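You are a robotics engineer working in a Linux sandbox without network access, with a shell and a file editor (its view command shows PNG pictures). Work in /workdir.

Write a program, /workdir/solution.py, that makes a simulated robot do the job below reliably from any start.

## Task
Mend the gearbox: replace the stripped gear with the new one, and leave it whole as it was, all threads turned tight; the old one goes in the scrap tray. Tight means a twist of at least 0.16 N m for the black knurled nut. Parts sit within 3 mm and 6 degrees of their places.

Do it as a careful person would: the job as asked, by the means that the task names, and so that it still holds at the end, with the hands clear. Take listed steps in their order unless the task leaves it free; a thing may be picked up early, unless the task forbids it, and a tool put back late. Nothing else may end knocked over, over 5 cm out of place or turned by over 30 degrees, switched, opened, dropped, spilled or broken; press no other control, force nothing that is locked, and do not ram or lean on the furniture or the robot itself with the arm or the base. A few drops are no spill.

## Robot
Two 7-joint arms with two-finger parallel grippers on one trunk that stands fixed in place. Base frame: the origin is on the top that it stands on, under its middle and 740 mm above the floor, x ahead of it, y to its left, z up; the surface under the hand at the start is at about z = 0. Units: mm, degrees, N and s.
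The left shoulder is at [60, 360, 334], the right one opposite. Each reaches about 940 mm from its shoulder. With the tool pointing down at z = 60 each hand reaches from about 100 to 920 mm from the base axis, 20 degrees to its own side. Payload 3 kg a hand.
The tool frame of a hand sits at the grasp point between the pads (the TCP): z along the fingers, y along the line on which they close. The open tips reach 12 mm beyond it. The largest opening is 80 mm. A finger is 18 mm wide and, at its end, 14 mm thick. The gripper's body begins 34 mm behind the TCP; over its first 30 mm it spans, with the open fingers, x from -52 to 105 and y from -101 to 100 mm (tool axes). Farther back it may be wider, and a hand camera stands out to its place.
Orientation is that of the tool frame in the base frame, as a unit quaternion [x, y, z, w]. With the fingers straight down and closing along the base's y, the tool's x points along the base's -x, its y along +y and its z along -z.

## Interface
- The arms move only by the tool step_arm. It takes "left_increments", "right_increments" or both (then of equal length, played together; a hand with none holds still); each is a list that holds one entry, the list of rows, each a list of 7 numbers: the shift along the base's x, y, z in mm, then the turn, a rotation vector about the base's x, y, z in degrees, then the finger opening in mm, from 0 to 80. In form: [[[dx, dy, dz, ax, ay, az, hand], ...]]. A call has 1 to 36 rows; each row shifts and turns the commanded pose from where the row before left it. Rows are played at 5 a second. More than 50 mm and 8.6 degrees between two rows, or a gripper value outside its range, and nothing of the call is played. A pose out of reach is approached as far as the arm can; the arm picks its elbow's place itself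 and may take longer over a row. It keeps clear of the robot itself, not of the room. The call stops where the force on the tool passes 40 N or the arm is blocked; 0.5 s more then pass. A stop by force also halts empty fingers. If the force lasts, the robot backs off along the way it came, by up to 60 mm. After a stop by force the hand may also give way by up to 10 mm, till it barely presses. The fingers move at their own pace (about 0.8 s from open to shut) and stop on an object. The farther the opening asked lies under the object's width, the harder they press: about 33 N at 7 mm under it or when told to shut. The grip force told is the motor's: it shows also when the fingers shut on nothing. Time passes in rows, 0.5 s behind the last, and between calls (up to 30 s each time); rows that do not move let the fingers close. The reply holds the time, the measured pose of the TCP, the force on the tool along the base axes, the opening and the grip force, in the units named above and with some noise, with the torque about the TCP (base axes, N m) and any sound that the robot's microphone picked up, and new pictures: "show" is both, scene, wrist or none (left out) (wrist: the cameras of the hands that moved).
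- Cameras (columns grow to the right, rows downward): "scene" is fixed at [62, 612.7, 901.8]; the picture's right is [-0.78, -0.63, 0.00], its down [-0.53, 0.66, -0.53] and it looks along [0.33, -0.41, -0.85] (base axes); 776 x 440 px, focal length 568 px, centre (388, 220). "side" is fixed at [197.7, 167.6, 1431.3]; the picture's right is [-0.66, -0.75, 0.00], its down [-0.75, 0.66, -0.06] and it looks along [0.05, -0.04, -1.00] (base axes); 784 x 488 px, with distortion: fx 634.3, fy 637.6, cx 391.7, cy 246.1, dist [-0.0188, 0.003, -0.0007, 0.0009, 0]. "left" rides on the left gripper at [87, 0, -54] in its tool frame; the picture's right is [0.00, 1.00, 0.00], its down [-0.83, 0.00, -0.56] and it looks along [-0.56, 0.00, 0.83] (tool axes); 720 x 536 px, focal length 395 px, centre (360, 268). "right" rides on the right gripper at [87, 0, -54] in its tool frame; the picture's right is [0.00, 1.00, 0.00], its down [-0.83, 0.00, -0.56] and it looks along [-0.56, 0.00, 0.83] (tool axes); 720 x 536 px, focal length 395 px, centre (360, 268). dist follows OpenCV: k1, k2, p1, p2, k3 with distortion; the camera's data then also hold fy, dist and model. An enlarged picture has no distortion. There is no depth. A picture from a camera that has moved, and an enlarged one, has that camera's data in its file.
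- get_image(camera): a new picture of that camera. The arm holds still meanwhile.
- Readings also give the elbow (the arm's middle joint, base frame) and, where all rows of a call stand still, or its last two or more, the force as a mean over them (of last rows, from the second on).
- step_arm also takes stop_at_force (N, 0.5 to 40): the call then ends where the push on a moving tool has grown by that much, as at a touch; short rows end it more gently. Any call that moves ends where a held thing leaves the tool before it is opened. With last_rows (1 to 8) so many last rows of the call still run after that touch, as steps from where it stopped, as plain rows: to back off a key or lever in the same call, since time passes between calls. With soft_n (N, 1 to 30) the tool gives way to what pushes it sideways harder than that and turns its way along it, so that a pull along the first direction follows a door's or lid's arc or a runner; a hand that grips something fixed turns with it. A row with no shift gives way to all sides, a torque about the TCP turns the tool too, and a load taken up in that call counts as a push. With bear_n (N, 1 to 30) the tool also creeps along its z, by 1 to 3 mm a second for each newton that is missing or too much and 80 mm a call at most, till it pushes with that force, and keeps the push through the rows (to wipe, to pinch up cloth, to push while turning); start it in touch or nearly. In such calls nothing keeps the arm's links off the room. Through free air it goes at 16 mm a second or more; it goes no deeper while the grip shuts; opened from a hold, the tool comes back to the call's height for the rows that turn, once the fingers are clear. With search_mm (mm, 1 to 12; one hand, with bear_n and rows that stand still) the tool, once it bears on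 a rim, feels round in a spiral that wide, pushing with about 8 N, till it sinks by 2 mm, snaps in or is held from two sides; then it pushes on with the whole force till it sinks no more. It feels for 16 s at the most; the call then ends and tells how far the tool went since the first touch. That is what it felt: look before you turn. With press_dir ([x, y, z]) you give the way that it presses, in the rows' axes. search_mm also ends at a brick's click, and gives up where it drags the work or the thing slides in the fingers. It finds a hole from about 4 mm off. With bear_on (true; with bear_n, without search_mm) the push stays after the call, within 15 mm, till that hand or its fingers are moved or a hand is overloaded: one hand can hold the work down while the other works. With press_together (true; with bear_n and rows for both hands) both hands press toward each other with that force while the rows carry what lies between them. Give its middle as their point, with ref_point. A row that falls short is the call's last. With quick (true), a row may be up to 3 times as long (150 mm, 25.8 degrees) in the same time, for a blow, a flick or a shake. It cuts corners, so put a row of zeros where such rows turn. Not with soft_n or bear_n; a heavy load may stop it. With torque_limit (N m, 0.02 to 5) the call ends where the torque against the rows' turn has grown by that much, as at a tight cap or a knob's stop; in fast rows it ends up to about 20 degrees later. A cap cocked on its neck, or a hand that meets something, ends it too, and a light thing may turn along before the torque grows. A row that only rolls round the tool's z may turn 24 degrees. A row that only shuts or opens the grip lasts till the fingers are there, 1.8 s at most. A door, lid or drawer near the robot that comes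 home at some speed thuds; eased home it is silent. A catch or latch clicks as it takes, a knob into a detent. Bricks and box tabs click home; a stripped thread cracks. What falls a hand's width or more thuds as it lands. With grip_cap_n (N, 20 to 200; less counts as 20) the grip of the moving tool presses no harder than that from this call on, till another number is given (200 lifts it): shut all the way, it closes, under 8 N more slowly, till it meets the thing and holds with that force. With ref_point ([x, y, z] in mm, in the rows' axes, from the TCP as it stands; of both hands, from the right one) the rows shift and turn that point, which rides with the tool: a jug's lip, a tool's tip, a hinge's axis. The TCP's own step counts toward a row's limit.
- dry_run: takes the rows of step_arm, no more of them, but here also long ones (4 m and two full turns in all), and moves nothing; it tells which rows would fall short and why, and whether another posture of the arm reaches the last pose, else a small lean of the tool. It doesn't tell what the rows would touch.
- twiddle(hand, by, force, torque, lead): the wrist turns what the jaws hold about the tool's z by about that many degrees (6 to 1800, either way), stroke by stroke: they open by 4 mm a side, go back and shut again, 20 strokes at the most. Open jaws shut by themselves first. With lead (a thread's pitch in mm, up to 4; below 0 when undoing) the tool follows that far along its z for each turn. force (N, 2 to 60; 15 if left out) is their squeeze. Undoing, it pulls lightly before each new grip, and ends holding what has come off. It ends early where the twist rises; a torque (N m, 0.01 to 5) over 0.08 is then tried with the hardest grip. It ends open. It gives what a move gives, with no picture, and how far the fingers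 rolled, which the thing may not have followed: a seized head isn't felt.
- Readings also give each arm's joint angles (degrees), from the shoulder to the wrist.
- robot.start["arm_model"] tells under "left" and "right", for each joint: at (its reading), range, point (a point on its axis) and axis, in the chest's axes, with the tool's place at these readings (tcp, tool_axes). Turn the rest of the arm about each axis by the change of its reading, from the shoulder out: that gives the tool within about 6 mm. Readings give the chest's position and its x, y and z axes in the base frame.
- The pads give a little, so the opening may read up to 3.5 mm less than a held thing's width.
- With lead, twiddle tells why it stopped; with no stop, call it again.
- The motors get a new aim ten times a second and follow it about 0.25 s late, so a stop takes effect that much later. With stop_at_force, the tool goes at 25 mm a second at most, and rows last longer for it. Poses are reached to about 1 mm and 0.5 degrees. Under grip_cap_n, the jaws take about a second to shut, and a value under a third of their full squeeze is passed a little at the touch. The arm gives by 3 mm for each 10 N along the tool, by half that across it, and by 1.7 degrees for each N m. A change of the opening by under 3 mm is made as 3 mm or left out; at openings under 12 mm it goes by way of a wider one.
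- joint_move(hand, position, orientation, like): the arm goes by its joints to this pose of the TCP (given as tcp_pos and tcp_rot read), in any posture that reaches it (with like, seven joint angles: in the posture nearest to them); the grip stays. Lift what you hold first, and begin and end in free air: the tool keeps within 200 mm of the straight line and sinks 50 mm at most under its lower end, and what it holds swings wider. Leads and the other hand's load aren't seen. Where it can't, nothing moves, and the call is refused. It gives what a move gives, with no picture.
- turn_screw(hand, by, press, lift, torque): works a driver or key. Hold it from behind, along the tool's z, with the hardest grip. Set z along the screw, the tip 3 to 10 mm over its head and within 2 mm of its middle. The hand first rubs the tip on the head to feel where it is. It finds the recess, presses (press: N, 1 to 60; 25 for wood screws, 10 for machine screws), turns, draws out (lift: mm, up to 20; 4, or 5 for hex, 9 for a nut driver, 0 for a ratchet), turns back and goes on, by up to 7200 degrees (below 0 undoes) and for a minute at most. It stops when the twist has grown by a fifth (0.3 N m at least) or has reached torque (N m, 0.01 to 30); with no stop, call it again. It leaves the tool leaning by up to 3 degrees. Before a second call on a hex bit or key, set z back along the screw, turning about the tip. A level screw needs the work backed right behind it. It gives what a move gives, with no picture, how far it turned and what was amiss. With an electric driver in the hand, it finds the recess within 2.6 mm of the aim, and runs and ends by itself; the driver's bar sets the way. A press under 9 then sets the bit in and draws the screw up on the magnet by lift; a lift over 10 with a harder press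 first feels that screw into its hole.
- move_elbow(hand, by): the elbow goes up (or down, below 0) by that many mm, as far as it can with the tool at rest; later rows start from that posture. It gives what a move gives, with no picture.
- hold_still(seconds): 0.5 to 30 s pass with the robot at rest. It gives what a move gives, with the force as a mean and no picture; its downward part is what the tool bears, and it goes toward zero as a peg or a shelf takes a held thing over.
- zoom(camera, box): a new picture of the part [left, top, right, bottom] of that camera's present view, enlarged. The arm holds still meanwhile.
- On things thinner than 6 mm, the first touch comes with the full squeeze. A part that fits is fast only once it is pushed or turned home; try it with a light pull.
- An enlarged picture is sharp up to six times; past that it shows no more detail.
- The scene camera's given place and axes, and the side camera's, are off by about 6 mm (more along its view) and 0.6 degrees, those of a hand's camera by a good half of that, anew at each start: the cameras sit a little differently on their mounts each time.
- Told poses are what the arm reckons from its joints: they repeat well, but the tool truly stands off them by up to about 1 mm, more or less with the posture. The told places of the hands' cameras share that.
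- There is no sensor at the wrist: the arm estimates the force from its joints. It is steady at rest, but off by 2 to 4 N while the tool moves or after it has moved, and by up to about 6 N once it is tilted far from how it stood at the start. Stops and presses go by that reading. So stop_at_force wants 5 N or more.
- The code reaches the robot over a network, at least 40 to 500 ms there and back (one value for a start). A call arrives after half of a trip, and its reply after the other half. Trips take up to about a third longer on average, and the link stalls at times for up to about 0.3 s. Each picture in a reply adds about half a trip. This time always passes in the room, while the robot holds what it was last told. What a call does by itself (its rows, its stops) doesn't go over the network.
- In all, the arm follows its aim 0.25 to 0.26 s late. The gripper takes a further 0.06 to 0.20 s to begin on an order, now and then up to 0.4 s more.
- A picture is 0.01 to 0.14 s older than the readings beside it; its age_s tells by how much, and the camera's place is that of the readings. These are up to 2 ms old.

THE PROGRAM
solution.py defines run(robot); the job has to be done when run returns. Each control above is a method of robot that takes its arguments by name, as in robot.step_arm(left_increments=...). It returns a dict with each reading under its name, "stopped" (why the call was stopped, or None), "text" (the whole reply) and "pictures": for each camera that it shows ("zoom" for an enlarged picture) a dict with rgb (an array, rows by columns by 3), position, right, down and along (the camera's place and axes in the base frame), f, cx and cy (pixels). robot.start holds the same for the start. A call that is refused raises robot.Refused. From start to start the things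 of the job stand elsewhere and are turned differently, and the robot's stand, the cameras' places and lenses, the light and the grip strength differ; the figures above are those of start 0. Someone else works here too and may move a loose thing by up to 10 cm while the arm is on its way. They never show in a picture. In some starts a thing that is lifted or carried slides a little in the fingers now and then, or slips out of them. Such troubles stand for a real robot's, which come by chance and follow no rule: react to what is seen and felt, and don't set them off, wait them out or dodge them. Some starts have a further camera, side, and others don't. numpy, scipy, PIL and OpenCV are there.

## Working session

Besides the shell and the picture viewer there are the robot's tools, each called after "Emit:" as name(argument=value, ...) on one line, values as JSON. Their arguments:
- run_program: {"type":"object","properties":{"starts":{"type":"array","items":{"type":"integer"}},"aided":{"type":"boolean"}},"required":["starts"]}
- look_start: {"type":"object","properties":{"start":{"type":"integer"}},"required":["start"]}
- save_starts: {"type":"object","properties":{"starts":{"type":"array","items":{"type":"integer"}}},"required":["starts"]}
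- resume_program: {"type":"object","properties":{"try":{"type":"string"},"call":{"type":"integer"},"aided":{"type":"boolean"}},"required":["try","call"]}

Start 0 reads:
t: 0.0
left_tcp_pos: [417.2, 306.2, 382.8]
left_tcp_rot: [0.0, 1.0, 0.0, 0.0]
left_ft_force: [0.0, 0.0, 0.0]
left_moment: [0.0, 0.0, 0.0]
left_opening: 80.0
left_gripper_force: 0.0
left_joint angles: [7.4, -35.5, 1.0, 144.9, 0.6, 70.7, 8.0]
left_elbow: [-55.8, 374.0, 638.9]
right_tcp_pos: [550.4, -35.7, 339.2]
right_tcp_rot: [0.0, 1.0, 0.0, 0.0]
right_ft_force: [0.0, 0.0, 0.0]
right_moment: [0.0, 0.0, 0.0]
right_opening: 80.0
right_gripper_force: 0.0
right_joint angles: [28.7, 6.6, 4.9, 109.1, -0.6, 64.3, 33.9]
right_elbow: [160.0, -297.1, 638.0]
chest position: [0.1, -0.0, 334.0]
chest axes: [[1.0, 0.0, 0.0], [0.0, 1.0, 0.0], [0.0, 0.0, 1.0]]
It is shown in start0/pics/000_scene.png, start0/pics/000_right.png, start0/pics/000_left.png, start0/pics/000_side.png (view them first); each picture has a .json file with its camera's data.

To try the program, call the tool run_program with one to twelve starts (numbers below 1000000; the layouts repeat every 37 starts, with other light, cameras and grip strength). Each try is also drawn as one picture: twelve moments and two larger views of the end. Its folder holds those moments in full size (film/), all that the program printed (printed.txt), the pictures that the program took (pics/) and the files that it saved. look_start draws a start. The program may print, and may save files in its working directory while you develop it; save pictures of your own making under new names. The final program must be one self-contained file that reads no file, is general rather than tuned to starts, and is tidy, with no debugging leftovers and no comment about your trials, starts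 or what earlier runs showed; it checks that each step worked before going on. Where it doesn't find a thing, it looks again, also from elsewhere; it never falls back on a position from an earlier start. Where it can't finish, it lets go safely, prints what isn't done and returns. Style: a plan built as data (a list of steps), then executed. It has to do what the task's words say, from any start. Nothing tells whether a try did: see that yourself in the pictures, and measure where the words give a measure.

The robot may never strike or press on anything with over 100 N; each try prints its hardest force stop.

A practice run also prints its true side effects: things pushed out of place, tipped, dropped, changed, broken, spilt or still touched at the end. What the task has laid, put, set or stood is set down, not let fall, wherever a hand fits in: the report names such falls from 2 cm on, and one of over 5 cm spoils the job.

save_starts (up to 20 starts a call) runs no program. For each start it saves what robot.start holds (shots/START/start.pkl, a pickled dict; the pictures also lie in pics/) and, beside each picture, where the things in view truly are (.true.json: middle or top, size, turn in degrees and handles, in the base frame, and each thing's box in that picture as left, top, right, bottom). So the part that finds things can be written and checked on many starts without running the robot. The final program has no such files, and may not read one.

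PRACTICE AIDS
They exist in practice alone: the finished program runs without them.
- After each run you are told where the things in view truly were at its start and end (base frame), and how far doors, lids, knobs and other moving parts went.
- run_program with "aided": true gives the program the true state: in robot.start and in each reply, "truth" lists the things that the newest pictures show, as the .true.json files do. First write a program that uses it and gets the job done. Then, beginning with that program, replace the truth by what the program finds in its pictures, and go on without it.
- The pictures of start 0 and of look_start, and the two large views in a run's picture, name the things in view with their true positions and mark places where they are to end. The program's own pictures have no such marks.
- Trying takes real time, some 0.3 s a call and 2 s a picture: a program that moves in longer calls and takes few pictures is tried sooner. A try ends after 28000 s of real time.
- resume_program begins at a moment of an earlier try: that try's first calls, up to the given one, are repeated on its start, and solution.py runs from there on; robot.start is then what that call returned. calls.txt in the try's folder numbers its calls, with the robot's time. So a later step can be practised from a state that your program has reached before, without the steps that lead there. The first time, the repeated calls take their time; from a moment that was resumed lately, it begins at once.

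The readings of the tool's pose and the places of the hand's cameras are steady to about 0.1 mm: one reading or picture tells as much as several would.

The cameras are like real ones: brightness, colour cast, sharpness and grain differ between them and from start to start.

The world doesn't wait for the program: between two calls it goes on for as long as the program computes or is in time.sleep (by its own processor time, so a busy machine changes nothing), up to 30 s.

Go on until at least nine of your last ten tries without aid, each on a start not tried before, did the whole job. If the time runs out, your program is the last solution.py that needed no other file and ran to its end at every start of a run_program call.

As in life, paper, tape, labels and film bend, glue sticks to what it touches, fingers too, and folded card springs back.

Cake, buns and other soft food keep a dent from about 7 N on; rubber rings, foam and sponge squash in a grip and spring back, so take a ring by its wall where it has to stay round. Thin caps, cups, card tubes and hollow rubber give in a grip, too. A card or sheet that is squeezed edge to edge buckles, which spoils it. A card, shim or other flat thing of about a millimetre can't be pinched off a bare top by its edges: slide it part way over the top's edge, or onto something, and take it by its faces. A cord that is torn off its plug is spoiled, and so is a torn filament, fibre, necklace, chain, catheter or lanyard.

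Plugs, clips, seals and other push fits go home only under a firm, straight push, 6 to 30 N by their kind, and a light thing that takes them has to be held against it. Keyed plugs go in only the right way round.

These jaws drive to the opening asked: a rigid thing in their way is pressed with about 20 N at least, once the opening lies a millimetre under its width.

```bash
cd /workdir; ls -laR . | head -60; for f in start0/pics/*.json; do echo $f; cat $f; echo; done; nproc; free -g; python3 -V
```

```text
.:
total 16
drwxr-xr-x  4 agent agent 4096 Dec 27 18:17 .
drwxr-xr-x 22 root  root  4096 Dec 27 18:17 ..
drwxr-xr-x  2 agent agent 4096 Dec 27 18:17 pics
drwxr-xr-x  3 agent agent 4096 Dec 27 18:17 start0

./pics:
total 8
drwxr-xr-x 2 agent agent 4096 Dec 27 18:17 .
drwxr-xr-x 4 agent agent 4096 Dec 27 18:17 ..

./start0:
total 12
drwxr-xr-x 3 agent agent 4096 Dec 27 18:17 .
drwxr-xr-x 4 agent agent 4096 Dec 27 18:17 ..
drwxr-xr-x 2 agent agent 4096 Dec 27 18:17 pics

./start0/pics:
total 2076
drwxr-xr-x 2 agent agent   4096 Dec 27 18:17 .
drwxr-xr-x 3 agent agent   4096 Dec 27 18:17 ..
-rw-r--r-- 1 agent agent    192 Jan  1  1970 000_left.json
-rw-r--r-- 1 agent agent 576223 Jan  1  1970 000_left.png
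-rw-r--r-- 1 agent agent    188 Jan  1  1970 000_right.json
-rw-r--r-- 1 agent agent 488844 Jan  1  1970 000_right.png
-rw-r--r-- 1 agent agent    195 Jan  1  1970 000_scene.json
-rw-r--r-- 1 agent agent 454541 Jan  1  1970 000_scene.png
-rw-r--r-- 1 agent agent    274 Jan  1  1970 000_side.json
-rw-r--r-- 1 agent agent 576042 Jan  1  1970 000_side.png
start0/pics/000_left.json
{"position": [330.6, 306.8, 436.3], "right": [0.0011, 1.0, 0.0015], "down": [0.8276, -0.0017, 0.5613], "along": [0.5613, 0.0006, -0.8276], "f": 395.3, "cx": 360.0, "cy": 268.0, "age_s": 0.047}
start0/pics/000_right.json
{"position": [463.7, -35.2, 391.6], "right": [-0.0001, 1.0, 0.0001], "down": [0.8275, 0.0, 0.5616], "along": [0.5616, 0.0002, -0.8275], "f": 395.3, "cx": 360.0, "cy": 268.0, "age_s": 0.04}
start0/pics/000_scene.json
{"position": [62.0, 612.7, 901.8], "right": [-0.7772, -0.6293, 0.0], "down": [-0.5335, 0.6589, -0.5303], "along": [0.3337, -0.4122, -0.8478], "f": 568.3, "cx": 388.0, "cy": 220.0, "age_s": 0.071}
start0/pics/000_side.json
{"position": [197.7, 167.6, 1431.3], "right": [-0.6578, -0.7532, 0.0], "down": [-0.7517, 0.6566, -0.0623], "along": [0.0469, -0.041, -0.9981], "f": 634.3, "cx": 391.7, "cy": 246.1, "fy": 637.6, "dist": [-0.0188, 0.003, -0.0007, 0.0009, 0], "model": "radial", "age_s": 0.072}
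2
               total        used        free      shared  buff/cache   available
Mem:               3           0           3           0           0           3
Swap:              0           0           0
Python 3.13.15
```

View /workdir/start0/pics/000_scene.png

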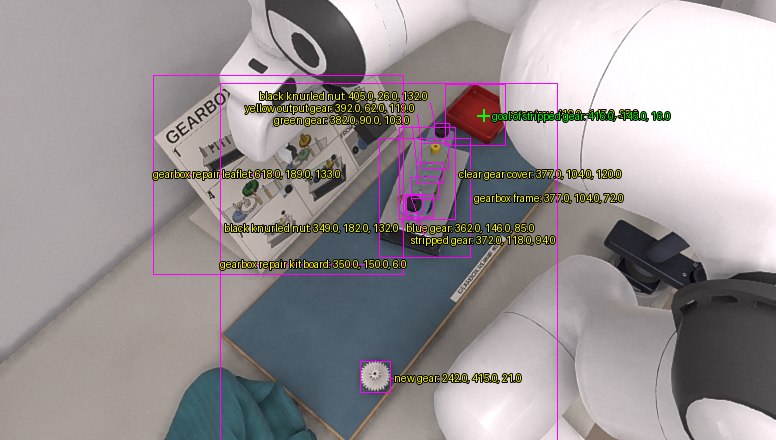

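View /workdir/start0/pics/000_right.png

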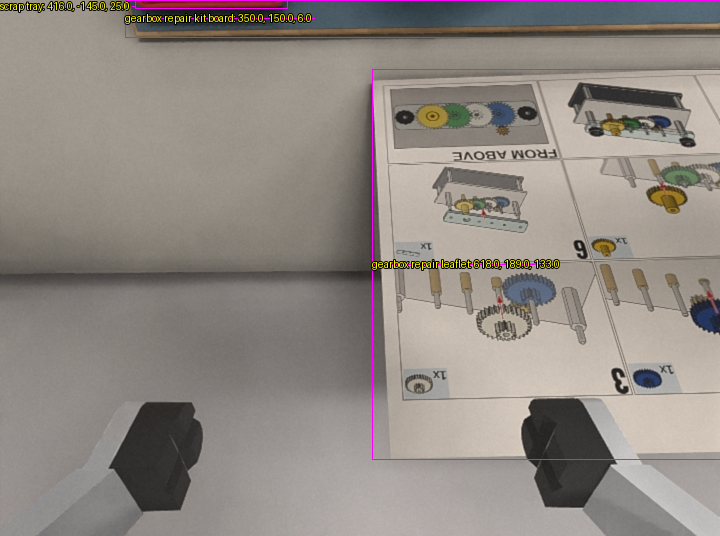

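View /workdir/start0/pics/000_left.png

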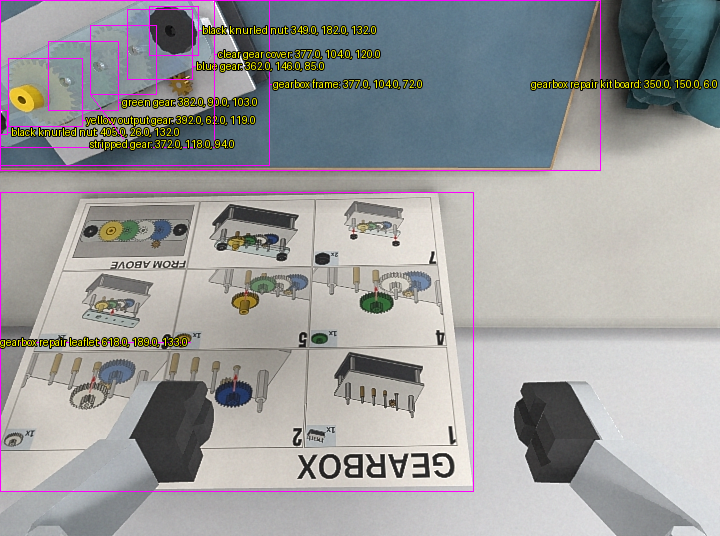

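View /workdir/start0/pics/000_side.png

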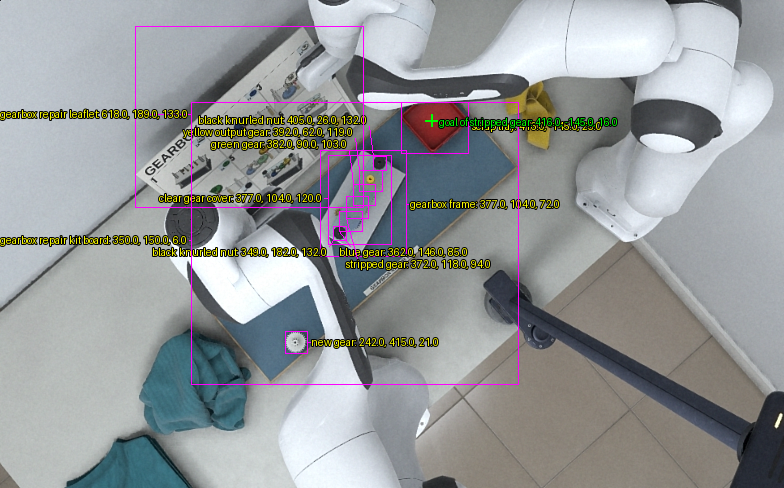

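Emit:
save_starts(starts=[0,1,2,3,4,5,6,7,8,9,10,11,12,13,14,15,16,17,18,19])

```text
shots/0: start.pkl, pics/000_scene.true.json, pics/000_right.true.json, pics/000_left.true.json, pics/000_side.true.json
shots/1: start.pkl, pics/000_scene.true.json, pics/000_right.true.json, pics/000_left.true.json, pics/000_side.true.json
shots/2: start.pkl, pics/000_scene.true.json, pics/000_right.true.json, pics/000_left.true.json, pics/000_side.true.json
shots/3: start.pkl, pics/000_scene.true.json, pics/000_right.true.json, pics/000_left.true.json, pics/000_side.true.json
shots/4: start.pkl, pics/000_scene.true.json, pics/000_right.true.json, pics/000_left.true.json, pics/000_side.true.json
shots/5: start.pkl, pics/000_scene.true.json, pics/000_right.true.json, pics/000_left.true.json, pics/000_side.true.json
shots/6: start.pkl, pics/000_scene.true.json, pics/000_right.true.json, pics/000_left.true.json, pics/000_side.true.json
shots/7: start.pkl, pics/000_scene.true.json, pics/000_right.true.json, pics/000_left.true.json, pics/000_side.true.json
shots/8: start.pkl, pics/000_scene.true.json, pics/000_right.true.json, pics/000_left.true.json, pics/000_side.true.json
shots/9: start.pkl, pics/000_scene.true.json, pics/000_right.true.json, pics/000_left.true.json, pics/000_side.true.json
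shots/10: start.pkl, pics/000_scene.true.json, pics/000_right.true.json, pics/000_left.true.json, pics/000_side.true.json
shots/11: start.pkl, pics/000_scene.true.json, pics/000_right.true.json, pics/000_left.true.json, pics/000_side.true.json
shots/12: start.pkl, pics/000_scene.true.json, pics/000_right.true.json, pics/000_left.true.json, pics/000_side.true.json
shots/13: start.pkl, pics/000_scene.true.json, pics/000_right.true.json, pics/000_left.true.json, pics/000_side.true.json
shots/14: start.pkl, pics/000_scene.true.json, pics/000_right.true.json, pics/000_left.true.json, pics/000_side.true.json
shots/15: start.pkl, pics/000_scene.true.json, pics/000_right.true.json, pics/000_left.true.json, pics/000_side.true.json
shots/16: start.pkl, pics/000_scene.true.json, pics/000_right.true.json, pics/000_left.true.json, pics/000_side.true.json
shots/17: start.pkl, pics/000_scene.true.json, pics/000_right.true.json, pics/000_left.true.json, pics/000_side.true.json
shots/18: start.pkl, pics/000_scene.true.json, pics/000_right.true.json, pics/000_left.true.json, pics/000_side.true.json
shots/19: start.pkl, pics/000_scene.true.json, pics/000_right.true.json, pics/000_left.true.json, pics/000_side.true.json
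```

Emit:
save_starts(starts=[20,21,22,23,24,25,26,27,28,29,30,31,32,33,34,35,36])

```text
shots/20: start.pkl, pics/000_scene.true.json, pics/000_right.true.json, pics/000_left.true.json, pics/000_side.true.json
shots/21: start.pkl, pics/000_scene.true.json, pics/000_right.true.json, pics/000_left.true.json, pics/000_side.true.json
shots/22: start.pkl, pics/000_scene.true.json, pics/000_right.true.json, pics/000_left.true.json, pics/000_side.true.json
shots/23: start.pkl, pics/000_scene.true.json, pics/000_right.true.json, pics/000_left.true.json, pics/000_side.true.json
shots/24: start.pkl, pics/000_scene.true.json, pics/000_right.true.json, pics/000_left.true.json, pics/000_side.true.json
shots/25: start.pkl, pics/000_scene.true.json, pics/000_right.true.json, pics/000_left.true.json, pics/000_side.true.json
shots/26: start.pkl, pics/000_scene.true.json, pics/000_right.true.json, pics/000_left.true.json, pics/000_side.true.json
shots/27: start.pkl, pics/000_scene.true.json, pics/000_right.true.json, pics/000_left.true.json, pics/000_side.true.json
shots/28: start.pkl, pics/000_scene.true.json, pics/000_right.true.json, pics/000_left.true.json, pics/000_side.true.json
shots/29: start.pkl, pics/000_scene.true.json, pics/000_right.true.json, pics/000_left.true.json, pics/000_side.true.json
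shots/30: start.pkl, pics/000_scene.true.json, pics/000_right.true.json, pics/000_left.true.json, pics/000_side.true.json
shots/31: start.pkl, pics/000_scene.true.json, pics/000_right.true.json, pics/000_left.true.json, pics/000_side.true.json
shots/32: start.pkl, pics/000_scene.true.json, pics/000_right.true.json, pics/000_left.true.json, pics/000_side.true.json
shots/33: start.pkl, pics/000_scene.true.json, pics/000_right.true.json, pics/000_left.true.json, pics/000_side.true.json
shots/34: start.pkl, pics/000_scene.true.json, pics/000_right.true.json, pics/000_left.true.json, pics/000_side.true.json
shots/35: start.pkl, pics/000_scene.true.json, pics/000_right.true.json, pics/000_left.true.json, pics/000_side.true.json
shots/36: start.pkl, pics/000_scene.true.json, pics/000_right.true.json, pics/000_left.true.json, pics/000_side.true.json
```

```bash
cd /workdir; ls -R shots/0 shots/1; cat shots/0/pics/000_scene.true.json; echo; python3 -c "
import pickle
d=pickle.load(open('shots/0/start.pkl','rb'))
for k,v in d.items():
    if k=='pictures':
        for c,p in v.items(): print(c,{kk:(vv if kk!='rgb' else vv.shape) for kk,vv in p.items()})
    else: print(k,':',v)
"; pip list 2>/dev/null
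```

```text
shots/0:
pics
start.pkl

shots/0/pics:
000_left.json
000_left.png
000_left.true.json
000_right.json
000_right.png
000_right.true.json
000_scene.json
000_scene.png
000_scene.true.json
000_side.json
000_side.png
000_side.true.json

shots/1:
pics
start.pkl

shots/1/pics:
000_left.json
000_left.png
000_left.true.json
000_right.json
000_right.png
000_right.true.json
000_scene.json
000_scene.png
000_scene.true.json
000_side.json
000_side.png
000_side.true.json
{"time_s": 0.0, "things": [{"name": "gearbox frame", "centre": [377.0, 104.0, 72.0], "size": [200.0, 110.0, 121.0], "yaw": -70.0, "tilt": 0, "foot_top_z": [12.0, 133.0], "box": [379, 138, 470, 257]}, {"name": "blue gear", "centre": [362.0, 146.0, 85.0], "size": [48.0, 47.0, 18.0], "yaw": -70.0, "tilt": 0, "foot_top_z": [76.0, 94.0], "box": [406, 194, 433, 217]}, {"name": "new gear", "centre": [242.0, 415.0, 21.0], "size": [47.0, 48.0, 18.0], "yaw": -9.0, "tilt": 0, "foot_top_z": [12.0, 30.0], "box": [360, 361, 390, 392]}, {"name": "green gear", "centre": [382.0, 90.0, 103.0], "size": [47.0, 48.0, 18.0], "yaw": -70.0, "tilt": 0, "foot_top_z": [94.0, 112.0], "box": [416, 162, 443, 183]}, {"name": "yellow output gear", "centre": [392.0, 62.0, 119.0], "size": [47.0, 48.0, 30.0], "yaw": -70.0, "tilt": 0, "foot_top_z": [104.0, 134.0], "box": [421, 143, 448, 168]}, {"name": "clear gear cover", "centre": [377.0, 104.0, 120.0], "size": [194.0, 46.0, 8.0], "yaw": -70.0, "tilt": 0, "foot_top_z": [116.0, 124.0], "box": [399, 127, 455, 219]}, {"name": "black knurled nut", "centre": [349.0, 182.0, 132.0], "size": [27.0, 27.0, 16.0], "yaw": -70.0, "tilt": 0, "foot_top_z": [124.0, 140.0], "box": [405, 195, 422, 212]}, {"name": "black knurled nut", "centre": [405.0, 26.0, 132.0], "size": [27.0, 27.0, 16.0], "yaw": -70.0, "tilt":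 0, "foot_top_z": [124.0, 140.0], "box": [434, 123, 449, 138]}, {"name": "stripped gear", "centre": [372.0, 118.0, 94.0], "size": [47.0, 48.0, 18.0], "yaw": -70.0, "tilt": 0, "foot_top_z": [85.0, 103.0], "box": [411, 177, 438, 198]}, {"name": "scrap", "top": [416.0, -145.0, 16.0], "size": [104.0, 104.0], "yaw": -90.0}, {"name": "gearbox repair leaflet", "centre": [618.0, 189.0, 133.0], "size": [420.0, 193.0, 265.0], "yaw": -89.0, "tilt": 0, "foot_top_z": [0.0, 265.0], "box": [153, 75, 403, 274]}, {"name": "scrap tray", "centre": [416.0, -145.0, 25.0], "size": [110.0, 110.0, 25.0], "yaw": -90.0, "tilt": 0, "foot_top_z": [12.0, 37.0], "box": [445, 84, 505, 145]}, {"name": "gearbox repair kit board", "centre": [350.0, 150.0, 6.0], "size": [740.0, 280.0, 12.0], "yaw": -90.0, "tilt": 0, "foot_top_z": [0.0, 12.0], "box": [220, 83, 557, 440]}]}
stopped : None
text : t: 0.0
left_tcp_pos: [417.2, 306.2, 382.8]
left_tcp_rot: [0.0, 1.0, 0.0, 0.0]
left_ft_force: [0.0, 0.0, 0.0]
left_moment: [0.0, 0.0, 0.0]
left_opening: 80.0
left_gripper_force: 0.0
left_joint angles: [7.4, -35.5, 1.0, 144.9, 0.6, 70.7, 8.0]
left_elbow: [-55.8, 374.0, 638.9]
right_tcp_pos: [550.4, -35.7, 339.2]
right_tcp_rot: [0.0, 1.0, 0.0, 0.0]
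right_ft_force: [0.0, 0.0, 0.0]
right_moment: [0.0, 0.0, 0.0]
right_opening: 80.0
right_gripper_force: 0.0
right_joint angles: [28.7, 6.6, 4.9, 109.1, -0.6, 64.3, 33.9]
right_elbow: [160.0, -297.1, 638.0]
chest position: [0.1, -0.0, 334.0]
chest axes: [[1.0, 0.0, 0.0], [0.0, 1.0, 0.0], [0.0, 0.0, 1.0]]
t : 0.0
left_tcp_pos : [417.2, 306.2, 382.8]
left_tcp_rot : [0.0, 1.0, 0.0, 0.0]
left_ft_force : [0.0, 0.0, 0.0]
left_moment : [0.0, 0.0, 0.0]
left_opening : 80.0
left_gripper_force : 0.0
left_joint angles : [7.4, -35.5, 1.0, 144.9, 0.6, 70.7, 8.0]
left_elbow : [-55.8, 374.0, 638.9]
right_tcp_pos : [550.4, -35.7, 339.2]
right_tcp_rot : [0.0, 1.0, 0.0, 0.0]
right_ft_force : [0.0, 0.0, 0.0]
right_moment : [0.0, 0.0, 0.0]
right_opening : 80.0
right_gripper_force : 0.0
right_joint angles : [28.7, 6.6, 4.9, 109.1, -0.6, 64.3, 33.9]
right_elbow : [160.0, -297.1, 638.0]
chest position : [0.1, -0.0, 334.0]
chest axes : [[1.0, 0.0, 0.0], [0.0, 1.0, 0.0], [0.0, 0.0, 1.0]]
scene {'position': array([ 62. , 612.7, 901.8]), 'right': array([-0.7772, -0.6293,  0.    ]), 'down': array([-0.5335,  0.6589, -0.5303]), 'along': array([ 0.3337, -0.4122, -0.8478]), 'f': 568.3, 'cx': 388.0, 'cy': 220.0, 'age_s': 0.071, 'rgb': (440, 776, 3)}
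right {'position': array([463.7, -35.2, 391.6]), 'right': array([-1.e-04,  1.e+00,  1.e-04]), 'down': array([0.8275, 0.    , 0.5616]), 'along': array([ 5.616e-01,  2.000e-04, -8.275e-01]), 'f': 395.3, 'cx': 360.0, 'cy': 268.0, 'age_s': 0.04, 'rgb': (536, 720, 3)}
left {'position': array([330.6, 306.8, 436.3]), 'right': array([0.0011, 1.    , 0.0015]), 'down': array([ 0.8276, -0.0017,  0.5613]), 'along': array([ 5.613e-01,  6.000e-04, -8.276e-01]), 'f': 395.3, 'cx': 360.0, 'cy': 268.0, 'age_s': 0.047, 'rgb': (536, 720, 3)}
side {'position': array([ 197.7,  167.6, 1431.3]), 'right': array([-0.6578, -0.7532,  0.    ]), 'down': array([-0.7517,  0.6566, -0.0623]), 'along': array([ 0.0469, -0.041 , -0.9981]), 'f': 634.3, 'cx': 391.7, 'cy': 246.1, 'fy': 637.6, 'dist': array([-0.0188,  0.003 , -0.0007,  0.0009,  0.    ]), 'model': 'radial', 'age_s': 0.072, 'rgb': (488, 784, 3)}
arm_model : {'left': {'at': [7.4, -35.52, 1.0, 144.87, 0.58, 70.68, 8.01], 'range': [[-164.0, 164.0], [-99.0, 99.0], [-164.0, 164.0], [6.0, 174.0], [-164.0, 164.0], [-33.0, 179.0], [-209.0, 119.0]], 'point': [[60.0, 360.0, 0.0], [60.0, 360.0, 0.0], [-122.1, 383.7, 257.2], [-55.7, 373.6, 305.2], [330.1, 318.4, 255.7], [330.1, 318.4, 255.7], [417.1, 306.2, 148.7]], 'axis': [[0.0, 0.0, -1.0], [0.1289, 0.9917, 0.0], [0.5761, -0.0749, -0.8139], [0.1429, 0.9897, 0.0101], [-0.9343, 0.1315, 0.3314], [0.1396, 0.9902, 0.0006], [0.0005, -0.0007, 1.0]], 'slides': [False, False, False, False, False, False, False], 'tcp': [417.1, 306.3, 48.7], 'tool_axes': [[-1.0, 0.0002, 0.0005], [0.0002, 1.0, 0.0007], [-0.0005, 0.0007, -1.0]]}, 'right': {'at': [28.73, 6.61, 4.93, 109.11, -0.64, 64.32, 33.87], 'range': [[-164.0, 164.0], [-99.0, 99.0], [-164.0, 164.0], [6.0, 174.0], [-164.0, 164.0], [-33.0, 179.0], [-209.0, 119.0]], 'point':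 [[60.0, -360.0, 0.0], [60.0, -360.0, 0.0], [91.9, -342.5, 313.9], [160.1, -297.1, 304.5], [477.5, -84.9, 212.4], [477.5, -84.9, 212.4], [550.6, -35.8, 105.3]], 'axis': [[0.0, 0.0, 1.0], [-0.4806, 0.8769, 0.0], [0.1009, 0.0553, 0.9934], [-0.5537, 0.8327, 0.0099], [0.748, 0.5025, -0.4335], [-0.5577, 0.83, -0.0002], [-0.0001, -0.0003, -1.0]], 'slides': [False, False, False, False, False, False, False], 'tcp': [550.5, -35.9, 5.3], 'tool_axes': [[-1.0, -0.0005, 0.0001], [-0.0005, 1.0, -0.0003], [-0.0001, -0.0003, -1.0]]}}
```

```bash
cd /workdir; python3 -m pip list 2>/dev/null; python3 -c "
import cv2,scipy,numpy,PIL;print(cv2.__version__,scipy.__version__,numpy.__version__,PIL.__version__)
try:
  import matplotlib;print('mpl')
except Exception as e: print(e)
"
cat > dump.py <<'E'
import pickle,json,glob
for s in range(37):
    d=pickle.load(open(f'shots/{s}/start.pkl','rb'))
    th={}
    for f in glob.glob(f'shots/{s}/pics/*.true.json'):
        for t in json.load(open(f))['things']:
            th[(t['name'],tuple(t.get('centre',t.get('top'))))]=t
    print('==',s,list(d['pictures']),'L',d['left_tcp_pos'],d['left_tcp_rot'],'R',d['right_tcp_pos'],d['right_tcp_rot'],'chest',d['chest position'], 'scene',d['pictures']['scene']['position'])
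    print('   ','; '.join(f"{k[0].replace('gearbox ','')} {[int(x) for x in k[1]]} y{int(t['yaw'])}" for k,t in sorted(th.items()) if k[0] not in('scrap','blue gear','green gear','clear gear cover','black knurled nut','stripped gear')))
E
python3 dump.py
```

```text
4.12.0 1.16.1 2.3.5 12.3.0
No module named 'matplotlib'
== 0 ['scene', 'right', 'left', 'side'] L [417.2, 306.2, 382.8] [0.0, 1.0, 0.0, 0.0] R [550.4, -35.7, 339.2] [0.0, 1.0, 0.0, 0.0] chest [0.1, -0.0, 334.0] scene [ 62.  612.7 901.8]
    frame [377, 104, 72] y-70; repair kit board [350, 150, 6] y-90; repair leaflet [618, 189, 133] y-89; new gear [242, 415, 21] y-9; scrap tray [416, -145, 25] y-90; yellow output gear [392, 62, 119] y-70
== 1 ['scene', 'right', 'left', 'side'] L [490.4, 279.4, 328.1] [0.0, 1.0, 0.0, 0.0] R [522.7, -201.4, 337.6] [0.0, 1.0, 0.0, 0.001] chest [-0.0, 0.2, 334.1] scene [-93.9   7.4 888.5]Traceback (most recent call last):
  File "/workdir/dump.py", line 9, in <module>
    print('   ','; '.join(f"{k[0].replace('gearbox ','')} {[int(x) for x in k[1]]} y{int(t['yaw'])}" for k,t in sorted(th.items()) if k[0] not in('scrap','blue gear','green gear','clear gear cover','black knurled nut','stripped gear')))
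                ~~~~~~~~~^^^^^^^^^^^^^^^^^^^^^^^^^^^^^^^^^^^^^^^^^^^^^^^^^^^^^^^^^^^^^^^^^^^^^^^^^^^^^^^^^^^^^^^^^^^^^^^^^^^^^^^^^^^^^^^^^^^^^^^^^^^^^^^^^^^^^^^^^^^^^^^^^^^^^^^^^^^^^^^^^^^^^^^^^^^^^^^^^^^^^^^^^^^^^^^^^^^^^^^^^^^^^^^^^^
  File "/workdir/dump.py", line 9, in <genexpr>
    print('   ','; '.join(f"{k[0].replace('gearbox ','')} {[int(x) for x in k[1]]} y{int(t['yaw'])}" for k,t in sorted(th.items()) if k[0] not in('scrap','blue gear','green gear','clear gear cover','black knurled nut','stripped gear')))
                                                                                         ~^^^^^^^
KeyError: 'yaw'
```

```bash
cd /workdir; sed -i "s/int(t\['yaw'\])/t.get('yaw')/" dump.py; python3 dump.py
```

```text
== 0 ['scene', 'right', 'left', 'side'] L [417.2, 306.2, 382.8] [0.0, 1.0, 0.0, 0.0] R [550.4, -35.7, 339.2] [0.0, 1.0, 0.0, 0.0] chest [0.1, -0.0, 334.0] scene [ 62.  612.7 901.8]
    frame [377, 104, 72] y-70.0; repair kit board [350, 150, 6] y-90.0; repair leaflet [618, 189, 133] y-89.0; new gear [242, 415, 21] y-9.0; scrap tray [416, -145, 25] y-90.0; yellow output gear [392, 62, 119] y-70.0
== 1 ['scene', 'right', 'left', 'side'] L [490.4, 279.4, 328.1] [0.0, 1.0, 0.0, 0.0] R [522.7, -201.4, 337.6] [0.0, 1.0, 0.0, 0.001] chest [-0.0, 0.2, 334.1] scene [-93.9   7.4 888.5]
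    frame [308, 27, 72] y-106.0; repair kit board [337, 24, 6] y-90.0; repair leaflet [595, 18, 133] y-91.0; new gear [228, 283, 21] y-112.0; scrap tray [403, -270, 25] y-90.0; teal t-shirt [323, 527, 45] yNone; yellow output gear [296, -16, 119] y-106.0
== 2 ['scene', 'right', 'left', 'side'] L [548.1, 362.9, 359.3] [0.0, 1.0, 0.0, 0.0] R [607.2, -126.7, 364.2] [0.0, 1.0, 0.001, 0.001] chest [-0.0, -0.1, 334.2] scene [-115.  -349.5  839.4]
    frame [353, 57, 72] y-51.0; repair leaflet [615, 151, 133] y-91.0; new gear [249, 271, 21] y-155.0; scrap tray [415, -181, 25] y-87.0; yellow output gear [381, 22, 119] y-51.0
== 3 ['scene', 'right', 'left', 'side'] L [536.9, 371.1, 359.2] [0.0, 1.0, 0.0, 0.0] R [483.5, -39.8, 398.2] [0.0, 1.0, 0.0, 0.0] chest [-0.0, -0.1, 334.1] scene [188.  655.6 867.4]
    frame [393, 172, 72] y-88.0; repair kit board [325, 7, 6] y-93.0; repair leaflet [609, 30, 133] y-90.0; new gear [236, -24, 21] y-86.0; teal t-shirt [323, 527, 45] yNone; yellow output gear [394, 127, 119] y-88.0
== 4 ['scene', 'right', 'left', 'side'] L [598.7, 257.7, 376.8] [0.0, 1.0, 0.0, -0.001] R [519.8, -166.6, 352.0] [0.0, 1.0, 0.0, 0.0] chest [0.1, 0.2, 334.0] scene [258.6 683.8 760. ]
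    frame [332, 46, 72] y-85.0; repair kit board [346, 12, 6] y-90.0; repair leaflet [610, 8, 133] y-90.0; new gear [222, 41, 21] y137.0; scrap tray [409, -284, 25] y-90.0; yellow output gear [336, 1, 119] y-85.0
== 5 ['scene', 'right', 'left', 'side'] L [489.1, 223.3, 386.7] [0.0, 1.0, 0.0, 0.001] R [512.3, -192.1, 398.4] [0.0, 1.0, 0.0, -0.001] chest [-0.0, 0.0, 333.9] scene [ -67.3  841.7 1047.9]
    frame [326, -30, 72] y-50.0; repair kit board [328, 46, 6] y-89.0; repair leaflet [607, -5, 133] y-90.0; new gear [224, 288, 21] y151.0; scrap tray [397, -248, 25] y-89.0; yellow output gear [355, -65, 119] y-50.0
== 6 ['scene', 'right', 'left', 'side'] L [557.3, 404.8, 318.0] [0.0, 1.0, 0.0, 0.0] R [584.0, -102.5, 319.4] [0.0, 1.0, 0.0, 0.0] chest [-0.0, -0.1, 334.1] scene [ 512.7 -447.6  943.2]
    frame [367, 56, 72] y-81.0; repair kit board [344, 26, 6] y-88.0; repair leaflet [609, 30, 133] y-90.0; new gear [253, 254, 21] y40.0; scrap tray [418, -267, 25] y-88.0; teal t-shirt [323, 527, 45] yNone; yellow output gear [374, 12, 119] y-81.0
== 7 ['scene', 'right', 'left', 'side'] L [578.1, 332.2, 395.3] [0.0, 1.0, 0.0, 0.0] R [557.1, -107.9, 341.0] [0.0, 1.0, 0.0, 0.0] chest [0.0, -0.1, 334.1] scene [ 73.5 794.  658.6]
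    frame [352, 38, 72] y-114.0; repair leaflet [616, 166, 133] y-92.0; new gear [236, 234, 21] y-15.0; scrap tray [420, -183, 25] y-88.0; yellow output gear [334, -3, 119] y-114.0
== 8 ['scene', 'right', 'left', 'side'] L [564.0, 132.7, 400.8] [0.0, 1.0, 0.001, 0.0] R [394.2, -332.0, 319.1] [0.001, 1.0, 0.001, 0.001] chest [0.0, 0.0, 334.2] scene [119.2 586.9 685.9]
    frame [384, -78, 72] y-87.0; repair leaflet [611, 6, 133] y-88.0; new gear [265, 60, 21] y-165.0; scrap tray [399, -285, 25] y-91.0; yellow cloth [310, -498, 20] yNone; yellow output gear [387, -122, 119] y-87.0
== 9 ['scene', 'right', 'left', 'side'] L [526.8, 217.2, 309.3] [-0.001, 1.0, 0.0, 0.0] R [488.7, -157.3, 404.3] [0.0, 1.0, 0.0, 0.0] chest [-0.0, -0.1, 334.1] scene [ 59.4 703.9 682.8]
    frame [303, 13, 72] y-106.0; repair kit board [338, 49, 6] y-87.0; repair leaflet [622, 19, 133] y-90.0; new gear [258, 287, 21] y75.0; scrap tray [416, -242, 25] y-87.0; yellow output gear [291, -30, 119] y-106.0
== 10 ['scene', 'right', 'left', 'side'] L [515.6, 288.0, 304.3] [0.0, 1.0, 0.0, 0.001] R [586.7, -231.3, 304.2] [0.0, 1.0, 0.001, 0.0] chest [0.0, -0.0, 334.1] scene [233.9 708.8 626.6]
    frame [273, 21, 72] y-94.0; repair kit board [328, 40, 6] y-89.0; repair leaflet [596, 81, 133] y-89.0; new gear [272, 178, 21] y33.0; scrap tray [398, -254, 25] y-89.0; teal t-shirt [323, 527, 45] yNone; yellow output gear [269, -23, 119] y-94.0
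== 11 ['scene', 'right', 'left', 'side'] L [550.6, 171.4, 399.3] [-0.001, 1.0, 0.0, 0.0] R [609.5, -297.3, 390.2] [-0.001, 1.0, 0.0, 0.0] chest [-0.1, -0.1, 333.9] scene [466.7 767.1 661. ]
    frame [332, -61, 72] y-61.0; repair leaflet [609, 30, 133] y-90.0; new gear [226, 273, 21] y61.0; scrap tray [412, -265, 25] y-90.0; yellow output gear [353, -101, 119] y-61.0
== 12 ['scene', 'right', 'left', 'side'] L [578.5, 132.0, 366.5] [0.0, 1.0, 0.0, 0.0] R [527.7, -292.4, 315.7] [0.0, 1.0, 0.0, 0.0] chest [-0.0, 0.1, 334.0] scene [-96.4 301.5 845.8]
    frame [327, -66, 72] y-55.0; repair leaflet [610, -11, 133] y-89.0; new gear [257, 119, 21] y-174.0; scrap tray [414, -307, 25] y-89.0; yellow cloth [310, -498, 20] yNone; yellow output gear [353, -103, 119] y-55.0
== 13 ['scene', 'right', 'left', 'side'] L [483.5, 44.7, 372.8] [-0.001, 1.0, 0.0, 0.0] R [509.7, -441.5, 356.7] [0.0, 1.0, 0.0, -0.001] chest [0.2, -0.1, 334.0] scene [ 101.  1227.2 1182. ]
    frame [315, -100, 72] y-120.0; repair kit board [319, -43, 6] y-92.0; repair leaflet [597, -36, 133] y-92.0; new gear [276, 227, 21] y-118.0; scrap tray [373, -340, 25] y-92.0; yellow cloth [310, -498, 20] yNone; yellow output gear [292, -139, 119] y-120.0
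== 14 ['scene', 'right', 'left', 'side'] L [504.2, 377.4, 368.5] [0.0, 1.0, 0.0, 0.0] R [517.4, -129.3, 381.4] [0.0, 1.0, 0.0, 0.0] chest [0.0, 0.1, 334.1] scene [ -35.1 1070.6  852. ]
    frame [330, 25, 72] y-109.0; repair leaflet [605, 176, 133] y-91.0; new gear [239, 353, 21] y61.0; scrap tray [393, -166, 25] y-90.0; teal t-shirt [323, 627, 45] yNone; yellow output gear [315, -18, 119] y-109.0
== 15 ['scene', 'right', 'left', 'side'] L [498.2, 251.4, 374.2] [0.001, 1.0, 0.0, 0.001] R [469.5, -211.1, 397.4] [0.0, 1.0, 0.0, 0.0] chest [-0.1, 0.0, 334.1] scene [195.9 654.6 724.3]
    frame [366, 34, 72] y-98.0; repair leaflet [620, 20, 133] y-89.0; new gear [225, 226, 21] y-35.0; scrap tray [409, -273, 25] y-90.0; yellow output gear [360, -11, 119] y-98.0
== 16 ['scene', 'right', 'left', 'side'] L [537.6, 235.6, 380.8] [0.001, 1.0, 0.001, 0.002] R [479.8, -269.2, 346.1] [0.0, 1.0, 0.0, 0.0] chest [0.0, 0.1, 334.0] scene [225.8 705.3 724.4]
    frame [308, -36, 72] y-87.0; repair leaflet [602, 72, 133] y-88.0; new gear [236, 315, 21] y-102.0; scrap tray [363, -257, 25] y-92.0; yellow cloth [310, -448, 20] yNone; yellow output gear [311, -81, 119] y-87.0
== 17 ['scene', 'right', 'left', 'side'] L [528.3, 420.9, 315.8] [0.0, 1.0, 0.0, -0.001] R [577.6, -129.6, 326.8] [0.0, 1.0, 0.0, 0.0] chest [0.0, 0.2, 333.9] scene [124.7 806.9 684.1]
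    frame [364, 119, 72] y-81.0; repair kit board [312, -15, 6] y-93.0; repair leaflet [589, -47, 133] y-91.0; new gear [227, 226, 21] y-50.0; scrap tray [362, -313, 25] y-93.0; teal t-shirt [323, 477, 45] yNone; yellow output gear [371, 74, 119] y-81.0
== 18 ['scene', 'right', 'left', 'side'] L [479.2, 396.2, 347.9] [0.0, 1.0, 0.0, 0.0] R [599.3, -155.8, 340.4] [0.0, 1.0, 0.0, 0.0] chest [0.1, 0.1, 334.1] scene [ 40.6 677.4 775.7]
    frame [363, 135, 72] y-91.0; repair kit board [331, -36, 6] y-87.0; repair leaflet [609, -20, 133] y-90.0; new gear [255, 96, 21] y-54.0; scrap tray [413, -326, 25] y-87.0; teal t-shirt [323, 477, 45] yNone; yellow output gear [362, 90, 119] y-91.0
== 19 ['scene', 'right', 'left', 'side'] L [580.8, 123.4, 350.1] [0.0, 1.0, 0.0, 0.0] R [554.3, -320.8, 373.6] [0.0, 1.0, 0.0, 0.0] chest [-0.1, -0.1, 333.8] scene [ 71.  685.1 715.6]
    frame [348, -72, 72] y-68.0; repair kit board [324, 23, 6] y-94.0; repair leaflet [607, -83, 133] y-89.0; new gear [231, 274, 21] y-22.0; scrap tray [370, -275, 25] y-94.0; yellow cloth [310, -448, 20] yNone; yellow output gear [365, -114, 119] y-68.0
== 20 ['scene', 'right', 'left', 'side'] L [517.3, 359.4, 372.1] [0.0, 1.0, 0.001, 0.0] R [627.6, -163.4, 298.9] [0.0, 1.0, 0.0, 0.0] chest [0.1, -0.0, 334.0] scene [-95.    3.  887.3]
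    frame [338, 100, 72] y-98.0; repair leaflet [597, 86, 133] y-91.0; new gear [221, 134, 21] y-141.0; scrap tray [392, -141, 25] y-89.0; yellow output gear [331, 55, 119] y-98.0
== 21 ['scene', 'right', 'left', 'side'] L [483.0, 422.9, 342.7] [0.0, 1.0, 0.0, 0.0] R [630.4, -38.2, 386.3] [-0.001, 1.0, 0.0, 0.0] chest [0.0, -0.2, 334.1] scene [ -81.8 -338.5  851.7]
    frame [304, 106, 72] y-88.0; repair leaflet [609, 75, 133] y-89.0; new gear [302, 297, 21] y-81.0; teal t-shirt [322, 577, 45] yNone; yellow output gear [305, 61, 119] y-88.0
== 22 ['scene', 'right', 'left', 'side'] L [509.5, 255.0, 357.0] [-0.001, 1.0, -0.001, 0.0] R [608.6, -214.0, 325.5] [0.0, 1.0, 0.0, 0.0] chest [-0.1, -0.0, 334.1] scene [-127.8 1002.1  846.3]
    frame [315, 12, 72] y-94.0; repair kit board [337, 107, 6] y-89.0; repair leaflet [620, 61, 133] y-90.0; new gear [254, 323, 21] y-31.0; scrap tray [408, -187, 25] y-89.0; yellow output gear [311, -33, 119] y-94.0
== 23 ['scene', 'right', 'left', 'side'] L [514.2, 299.3, 319.8] [0.0, 1.0, 0.0, 0.001] R [508.7, -127.8, 404.3] [0.0, 1.0, 0.0, 0.0] chest [0.1, -0.1, 334.1] scene [ 45.3 726.8 650. ]
    frame [348, 86, 72] y-82.0; repair kit board [353, 61, 6] y-90.0; repair leaflet [613, 136, 133] y-92.0; new gear [240, 51, 21] y-82.0; scrap tray [417, -234, 25] y-90.0; teal t-shirt [323, 577, 45] yNone; yellow output gear [354, 41, 119] y-82.0
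== 24 ['scene', 'right', 'left', 'side'] L [557.6, 60.2, 347.6] [0.0, 1.0, 0.001, -0.001] R [594.9, -351.1, 382.6] [0.0, 1.0, 0.0, 0.0] chest [-0.1, 0.1, 333.9] scene [ 77.6 689.5 704.8]
    frame [339, -102, 72] y-138.0; repair kit board [342, -1, 6] y-90.0; repair leaflet [603, 1, 133] y-88.0; new gear [225, 227, 21] y-13.0; scrap tray [405, -296, 25] y-90.0; yellow output gear [306, -132, 119] y-138.0
== 25 ['scene', 'right', 'left', 'side'] L [475.6, 347.7, 356.9] [0.0, 1.0, 0.0, 0.0] R [589.2, -133.9, 358.5] [-0.001, 1.0, 0.0, 0.001] chest [-0.0, 0.1, 333.8] scene [192.7 648.1 791.6]
    frame [349, 78, 72] y-82.0; repair leaflet [600, 140, 133] y-93.0; new gear [233, 207, 21] y-23.0; scrap tray [387, -178, 25] y-88.0; teal t-shirt [323, 627, 45] yNone; yellow output gear [355, 34, 119] y-82.0
== 26 ['scene', 'right', 'left', 'side'] L [615.3, 117.6, 347.4] [0.0, 1.0, 0.0, 0.0] R [562.4, -339.8, 310.7] [0.0, 1.0, 0.0, 0.0] chest [0.0, 0.0, 334.0] scene [514.8 659.1 633.6]
    frame [309, -59, 72] y-73.0; repair leaflet [616, -63, 133] y-91.0; new gear [236, 209, 21] y-15.0; scrap tray [392, -349, 25] y-91.0; yellow cloth [310, -548, 20] yNone; yellow output gear [322, -102, 119] y-73.0
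== 27 ['scene', 'right', 'left', 'side'] L [439.0, 332.3, 367.5] [-0.002, 1.0, 0.0, 0.0] R [618.4, -131.2, 312.4] [0.0, 1.0, 0.0, 0.0] chest [0.0, -0.0, 334.0] scene [132.2 645.  758.1]
    frame [338, 50, 72] y-114.0; repair kit board [330, 97, 6] y-89.0; repair leaflet [601, 74, 133] y-90.0; new gear [228, 249, 21] y149.0; scrap tray [400, -197, 25] y-89.0; yellow output gear [319, 9, 119] y-114.0
== 28 ['scene', 'right', 'left', 'side'] L [558.7, 188.8, 350.1] [0.0, 1.0, 0.001, 0.001] R [567.4, -313.6, 297.6] [0.0, 1.0, 0.0, 0.001] chest [-0.0, 0.1, 333.9] scene [395.1 599.9 824.8]
    frame [344, -14, 72] y-131.0; repair kit board [329, 22, 6] y-90.0; repair leaflet [604, 9, 133] y-87.0; new gear [237, 275, 21] y168.0; scrap tray [396, -272, 25] y-90.0; yellow cloth [310, -448, 20] yNone; yellow output gear [315, -48, 119] y-131.0
== 29 ['scene', 'right', 'left', 'side'] L [511.9, 234.4, 341.6] [0.0, 1.0, 0.0, 0.0] R [593.7, -203.5, 297.6] [0.0, 1.0, 0.0, 0.0] chest [0.1, -0.1, 334.0] scene [  85.6 1002.8  899.1]
    frame [324, 31, 72] y-109.0; repair kit board [334, 49, 6] y-90.0; repair leaflet [603, 8, 133] y-90.0; new gear [283, 337, 21] y-98.0; scrap tray [397, -246, 25] y-90.0; yellow output gear [310, -11, 119] y-109.0
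== 30 ['scene', 'right', 'left', 'side'] L [564.2, 272.9, 385.1] [0.0, 1.0, 0.0, 0.0] R [540.7, -181.3, 343.6] [0.0, 1.0, -0.001, 0.0] chest [0.2, 0.1, 334.1] scene [164.5 779.  640.4]
    frame [411, 37, 72] y-87.0; repair leaflet [615, 162, 133] y-91.0; new gear [223, 185, 21] y30.0; scrap tray [412, -165, 25] y-90.0; yellow cloth [310, -348, 20] yNone; yellow output gear [413, -8, 119] y-87.0
== 31 ['scene', 'right', 'left', 'side'] L [618.3, 235.1, 385.1] [0.0, 1.0, -0.001, 0.001] R [526.0, -254.2, 375.3] [0.0, 1.0, 0.0, 0.0] chest [-0.0, -0.1, 334.1] scene [ 63.4 681.1 685.7]
    frame [306, -22, 72] y-78.0; repair leaflet [590, -78, 133] y-90.0; new gear [228, 211, 21] y-167.0; scrap tray [388, -337, 25] y-91.0; yellow output gear [315, -66, 119] y-78.0
== 32 ['scene', 'right', 'left', 'side'] L [522.0, 423.0, 299.9] [0.0, 1.0, 0.0, 0.0] R [479.2, -72.4, 391.1] [-0.001, 1.0, 0.0, 0.0] chest [0.1, -0.1, 334.1] scene [-111.9 -323.4  899.8]
    frame [362, 139, 72] y-100.0; repair leaflet [605, 168, 133] y-91.0; new gear [230, 182, 21] y-65.0; scrap tray [378, -184, 25] y-91.0; teal t-shirt [323, 627, 45] yNone; yellow output gear [354, 95, 119] y-100.0
== 33 ['scene', 'right', 'left', 'side'] L [637.7, 162.6, 397.3] [-0.001, 1.0, 0.0, 0.0] R [510.6, -309.7, 329.5] [-0.001, 1.0, 0.001, 0.001] chest [-0.1, 0.0, 334.0] scene [574.  467.2 912. ]
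    frame [369, -70, 72] y-96.0; repair leaflet [614, 25, 133] y-90.0; new gear [232, 279, 21] y-7.0; scrap tray [376, -286, 25] y-93.0; yellow cloth [310, -448, 20] yNone; yellow output gear [364, -115, 119] y-96.0
== 34 ['scene', 'right', 'left', 'side'] L [594.1, 360.4, 330.3] [-0.001, 1.0, 0.0, 0.0] R [536.8, -87.4, 364.4] [0.001, 1.0, 0.0, -0.001] chest [0.0, -0.1, 334.0] scene [-109.2  896.7 1035.8]
    frame [374, 93, 72] y-96.0; repair leaflet [612, 152, 133] y-89.0; new gear [234, 115, 21] y53.0; scrap tray [364, -183, 25] y-95.0; yellow output gear [369, 48, 119] y-96.0
== 35 ['scene', 'right', 'left', 'side'] L [423.3, 410.7, 362.9] [0.0, 1.0, 0.0, 0.0] R [590.2, 8.1, 334.9] [0.0, 1.0, 0.0, 0.0] chest [0.0, 0.1, 334.3] scene [ 77.8 759.  729.4]
    frame [386, 145, 72] y-88.0; repair kit board [341, 149, 6] y-88.0; repair leaflet [614, 117, 133] y-89.0; new gear [221, 207, 21] y-103.0; scrap tray [418, -144, 25] y-88.0; teal t-shirt [322, 627, 45] yNone; yellow output gear [387, 100, 119] y-88.0
== 36 ['scene', 'right', 'left', 'side'] L [463.5, 486.0, 297.0] [0.0, 1.0, 0.0, 0.0] R [665.4, -20.1, 296.5] [-0.001, 1.0, 0.0, 0.0] chest [0.1, -0.2, 334.1] scene [-14.7 707.9 760.9]
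    frame [254, 101, 72] y-95.0; repair leaflet [604, -14, 133] y-90.0; new gear [249, 367, 21] y87.0; scrap tray [380, -196, 25] y-88.0; teal t-shirt [322, 577, 45] yNone; yellow output gear [250, 56, 119] y-95.0
```

```bash
cd /workdir; mkdir -p v; cat > mont.py <<'E'
import sys,cv2,numpy as np
def mont(files,cols,out,w=520,labels=None):
    ims=[]
    for i,f in enumerate(files):
        im=cv2.imread(f) if isinstance(f,str) else f
        h=int(im.shape[0]*w/im.shape[1])
        im=cv2.resize(im,(w,h),interpolation=cv2.INTER_AREA if w<im.shape[1] else cv2.INTER_CUBIC)
        lab=labels[i] if labels else (f[-28:] if isinstance(f,str) else str(i))
        cv2.putText(im,lab,(4,16),0,0.5,(0,0,0),3);cv2.putText(im,lab,(4,16),0,0.5,(0,255,255),1)
        ims.append(im)
    H=max(i.shape[0] for i in ims)
    ims=[cv2.copyMakeBorder(i,0,H-i.shape[0],0,0,cv2.BORDER_CONSTANT) for i in ims]
    while len(ims)%cols: ims.append(np.zeros_like(ims[0]))
    cv2.imwrite(out,np.vstack([np.hstack(ims[i:i+cols]) for i in range(0,len(ims),cols)]))
if __name__=='__main__':
    mont(sys.argv[4:],int(sys.argv[2]),sys.argv[1],int(sys.argv[3]))
E
python3 mont.py v/a.png 3 620 $(for i in 1 2 3 4 5 6 7 8 9 10 11 12; do echo shots/$i/pics/000_scene.png; done)
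python3 mont.py v/b.png 3 620 $(for i in 1 2 3 4 5 6 7 8 9 10 11 12; do echo shots/$i/pics/000_side.png; done)
```

```text
(no output)
```

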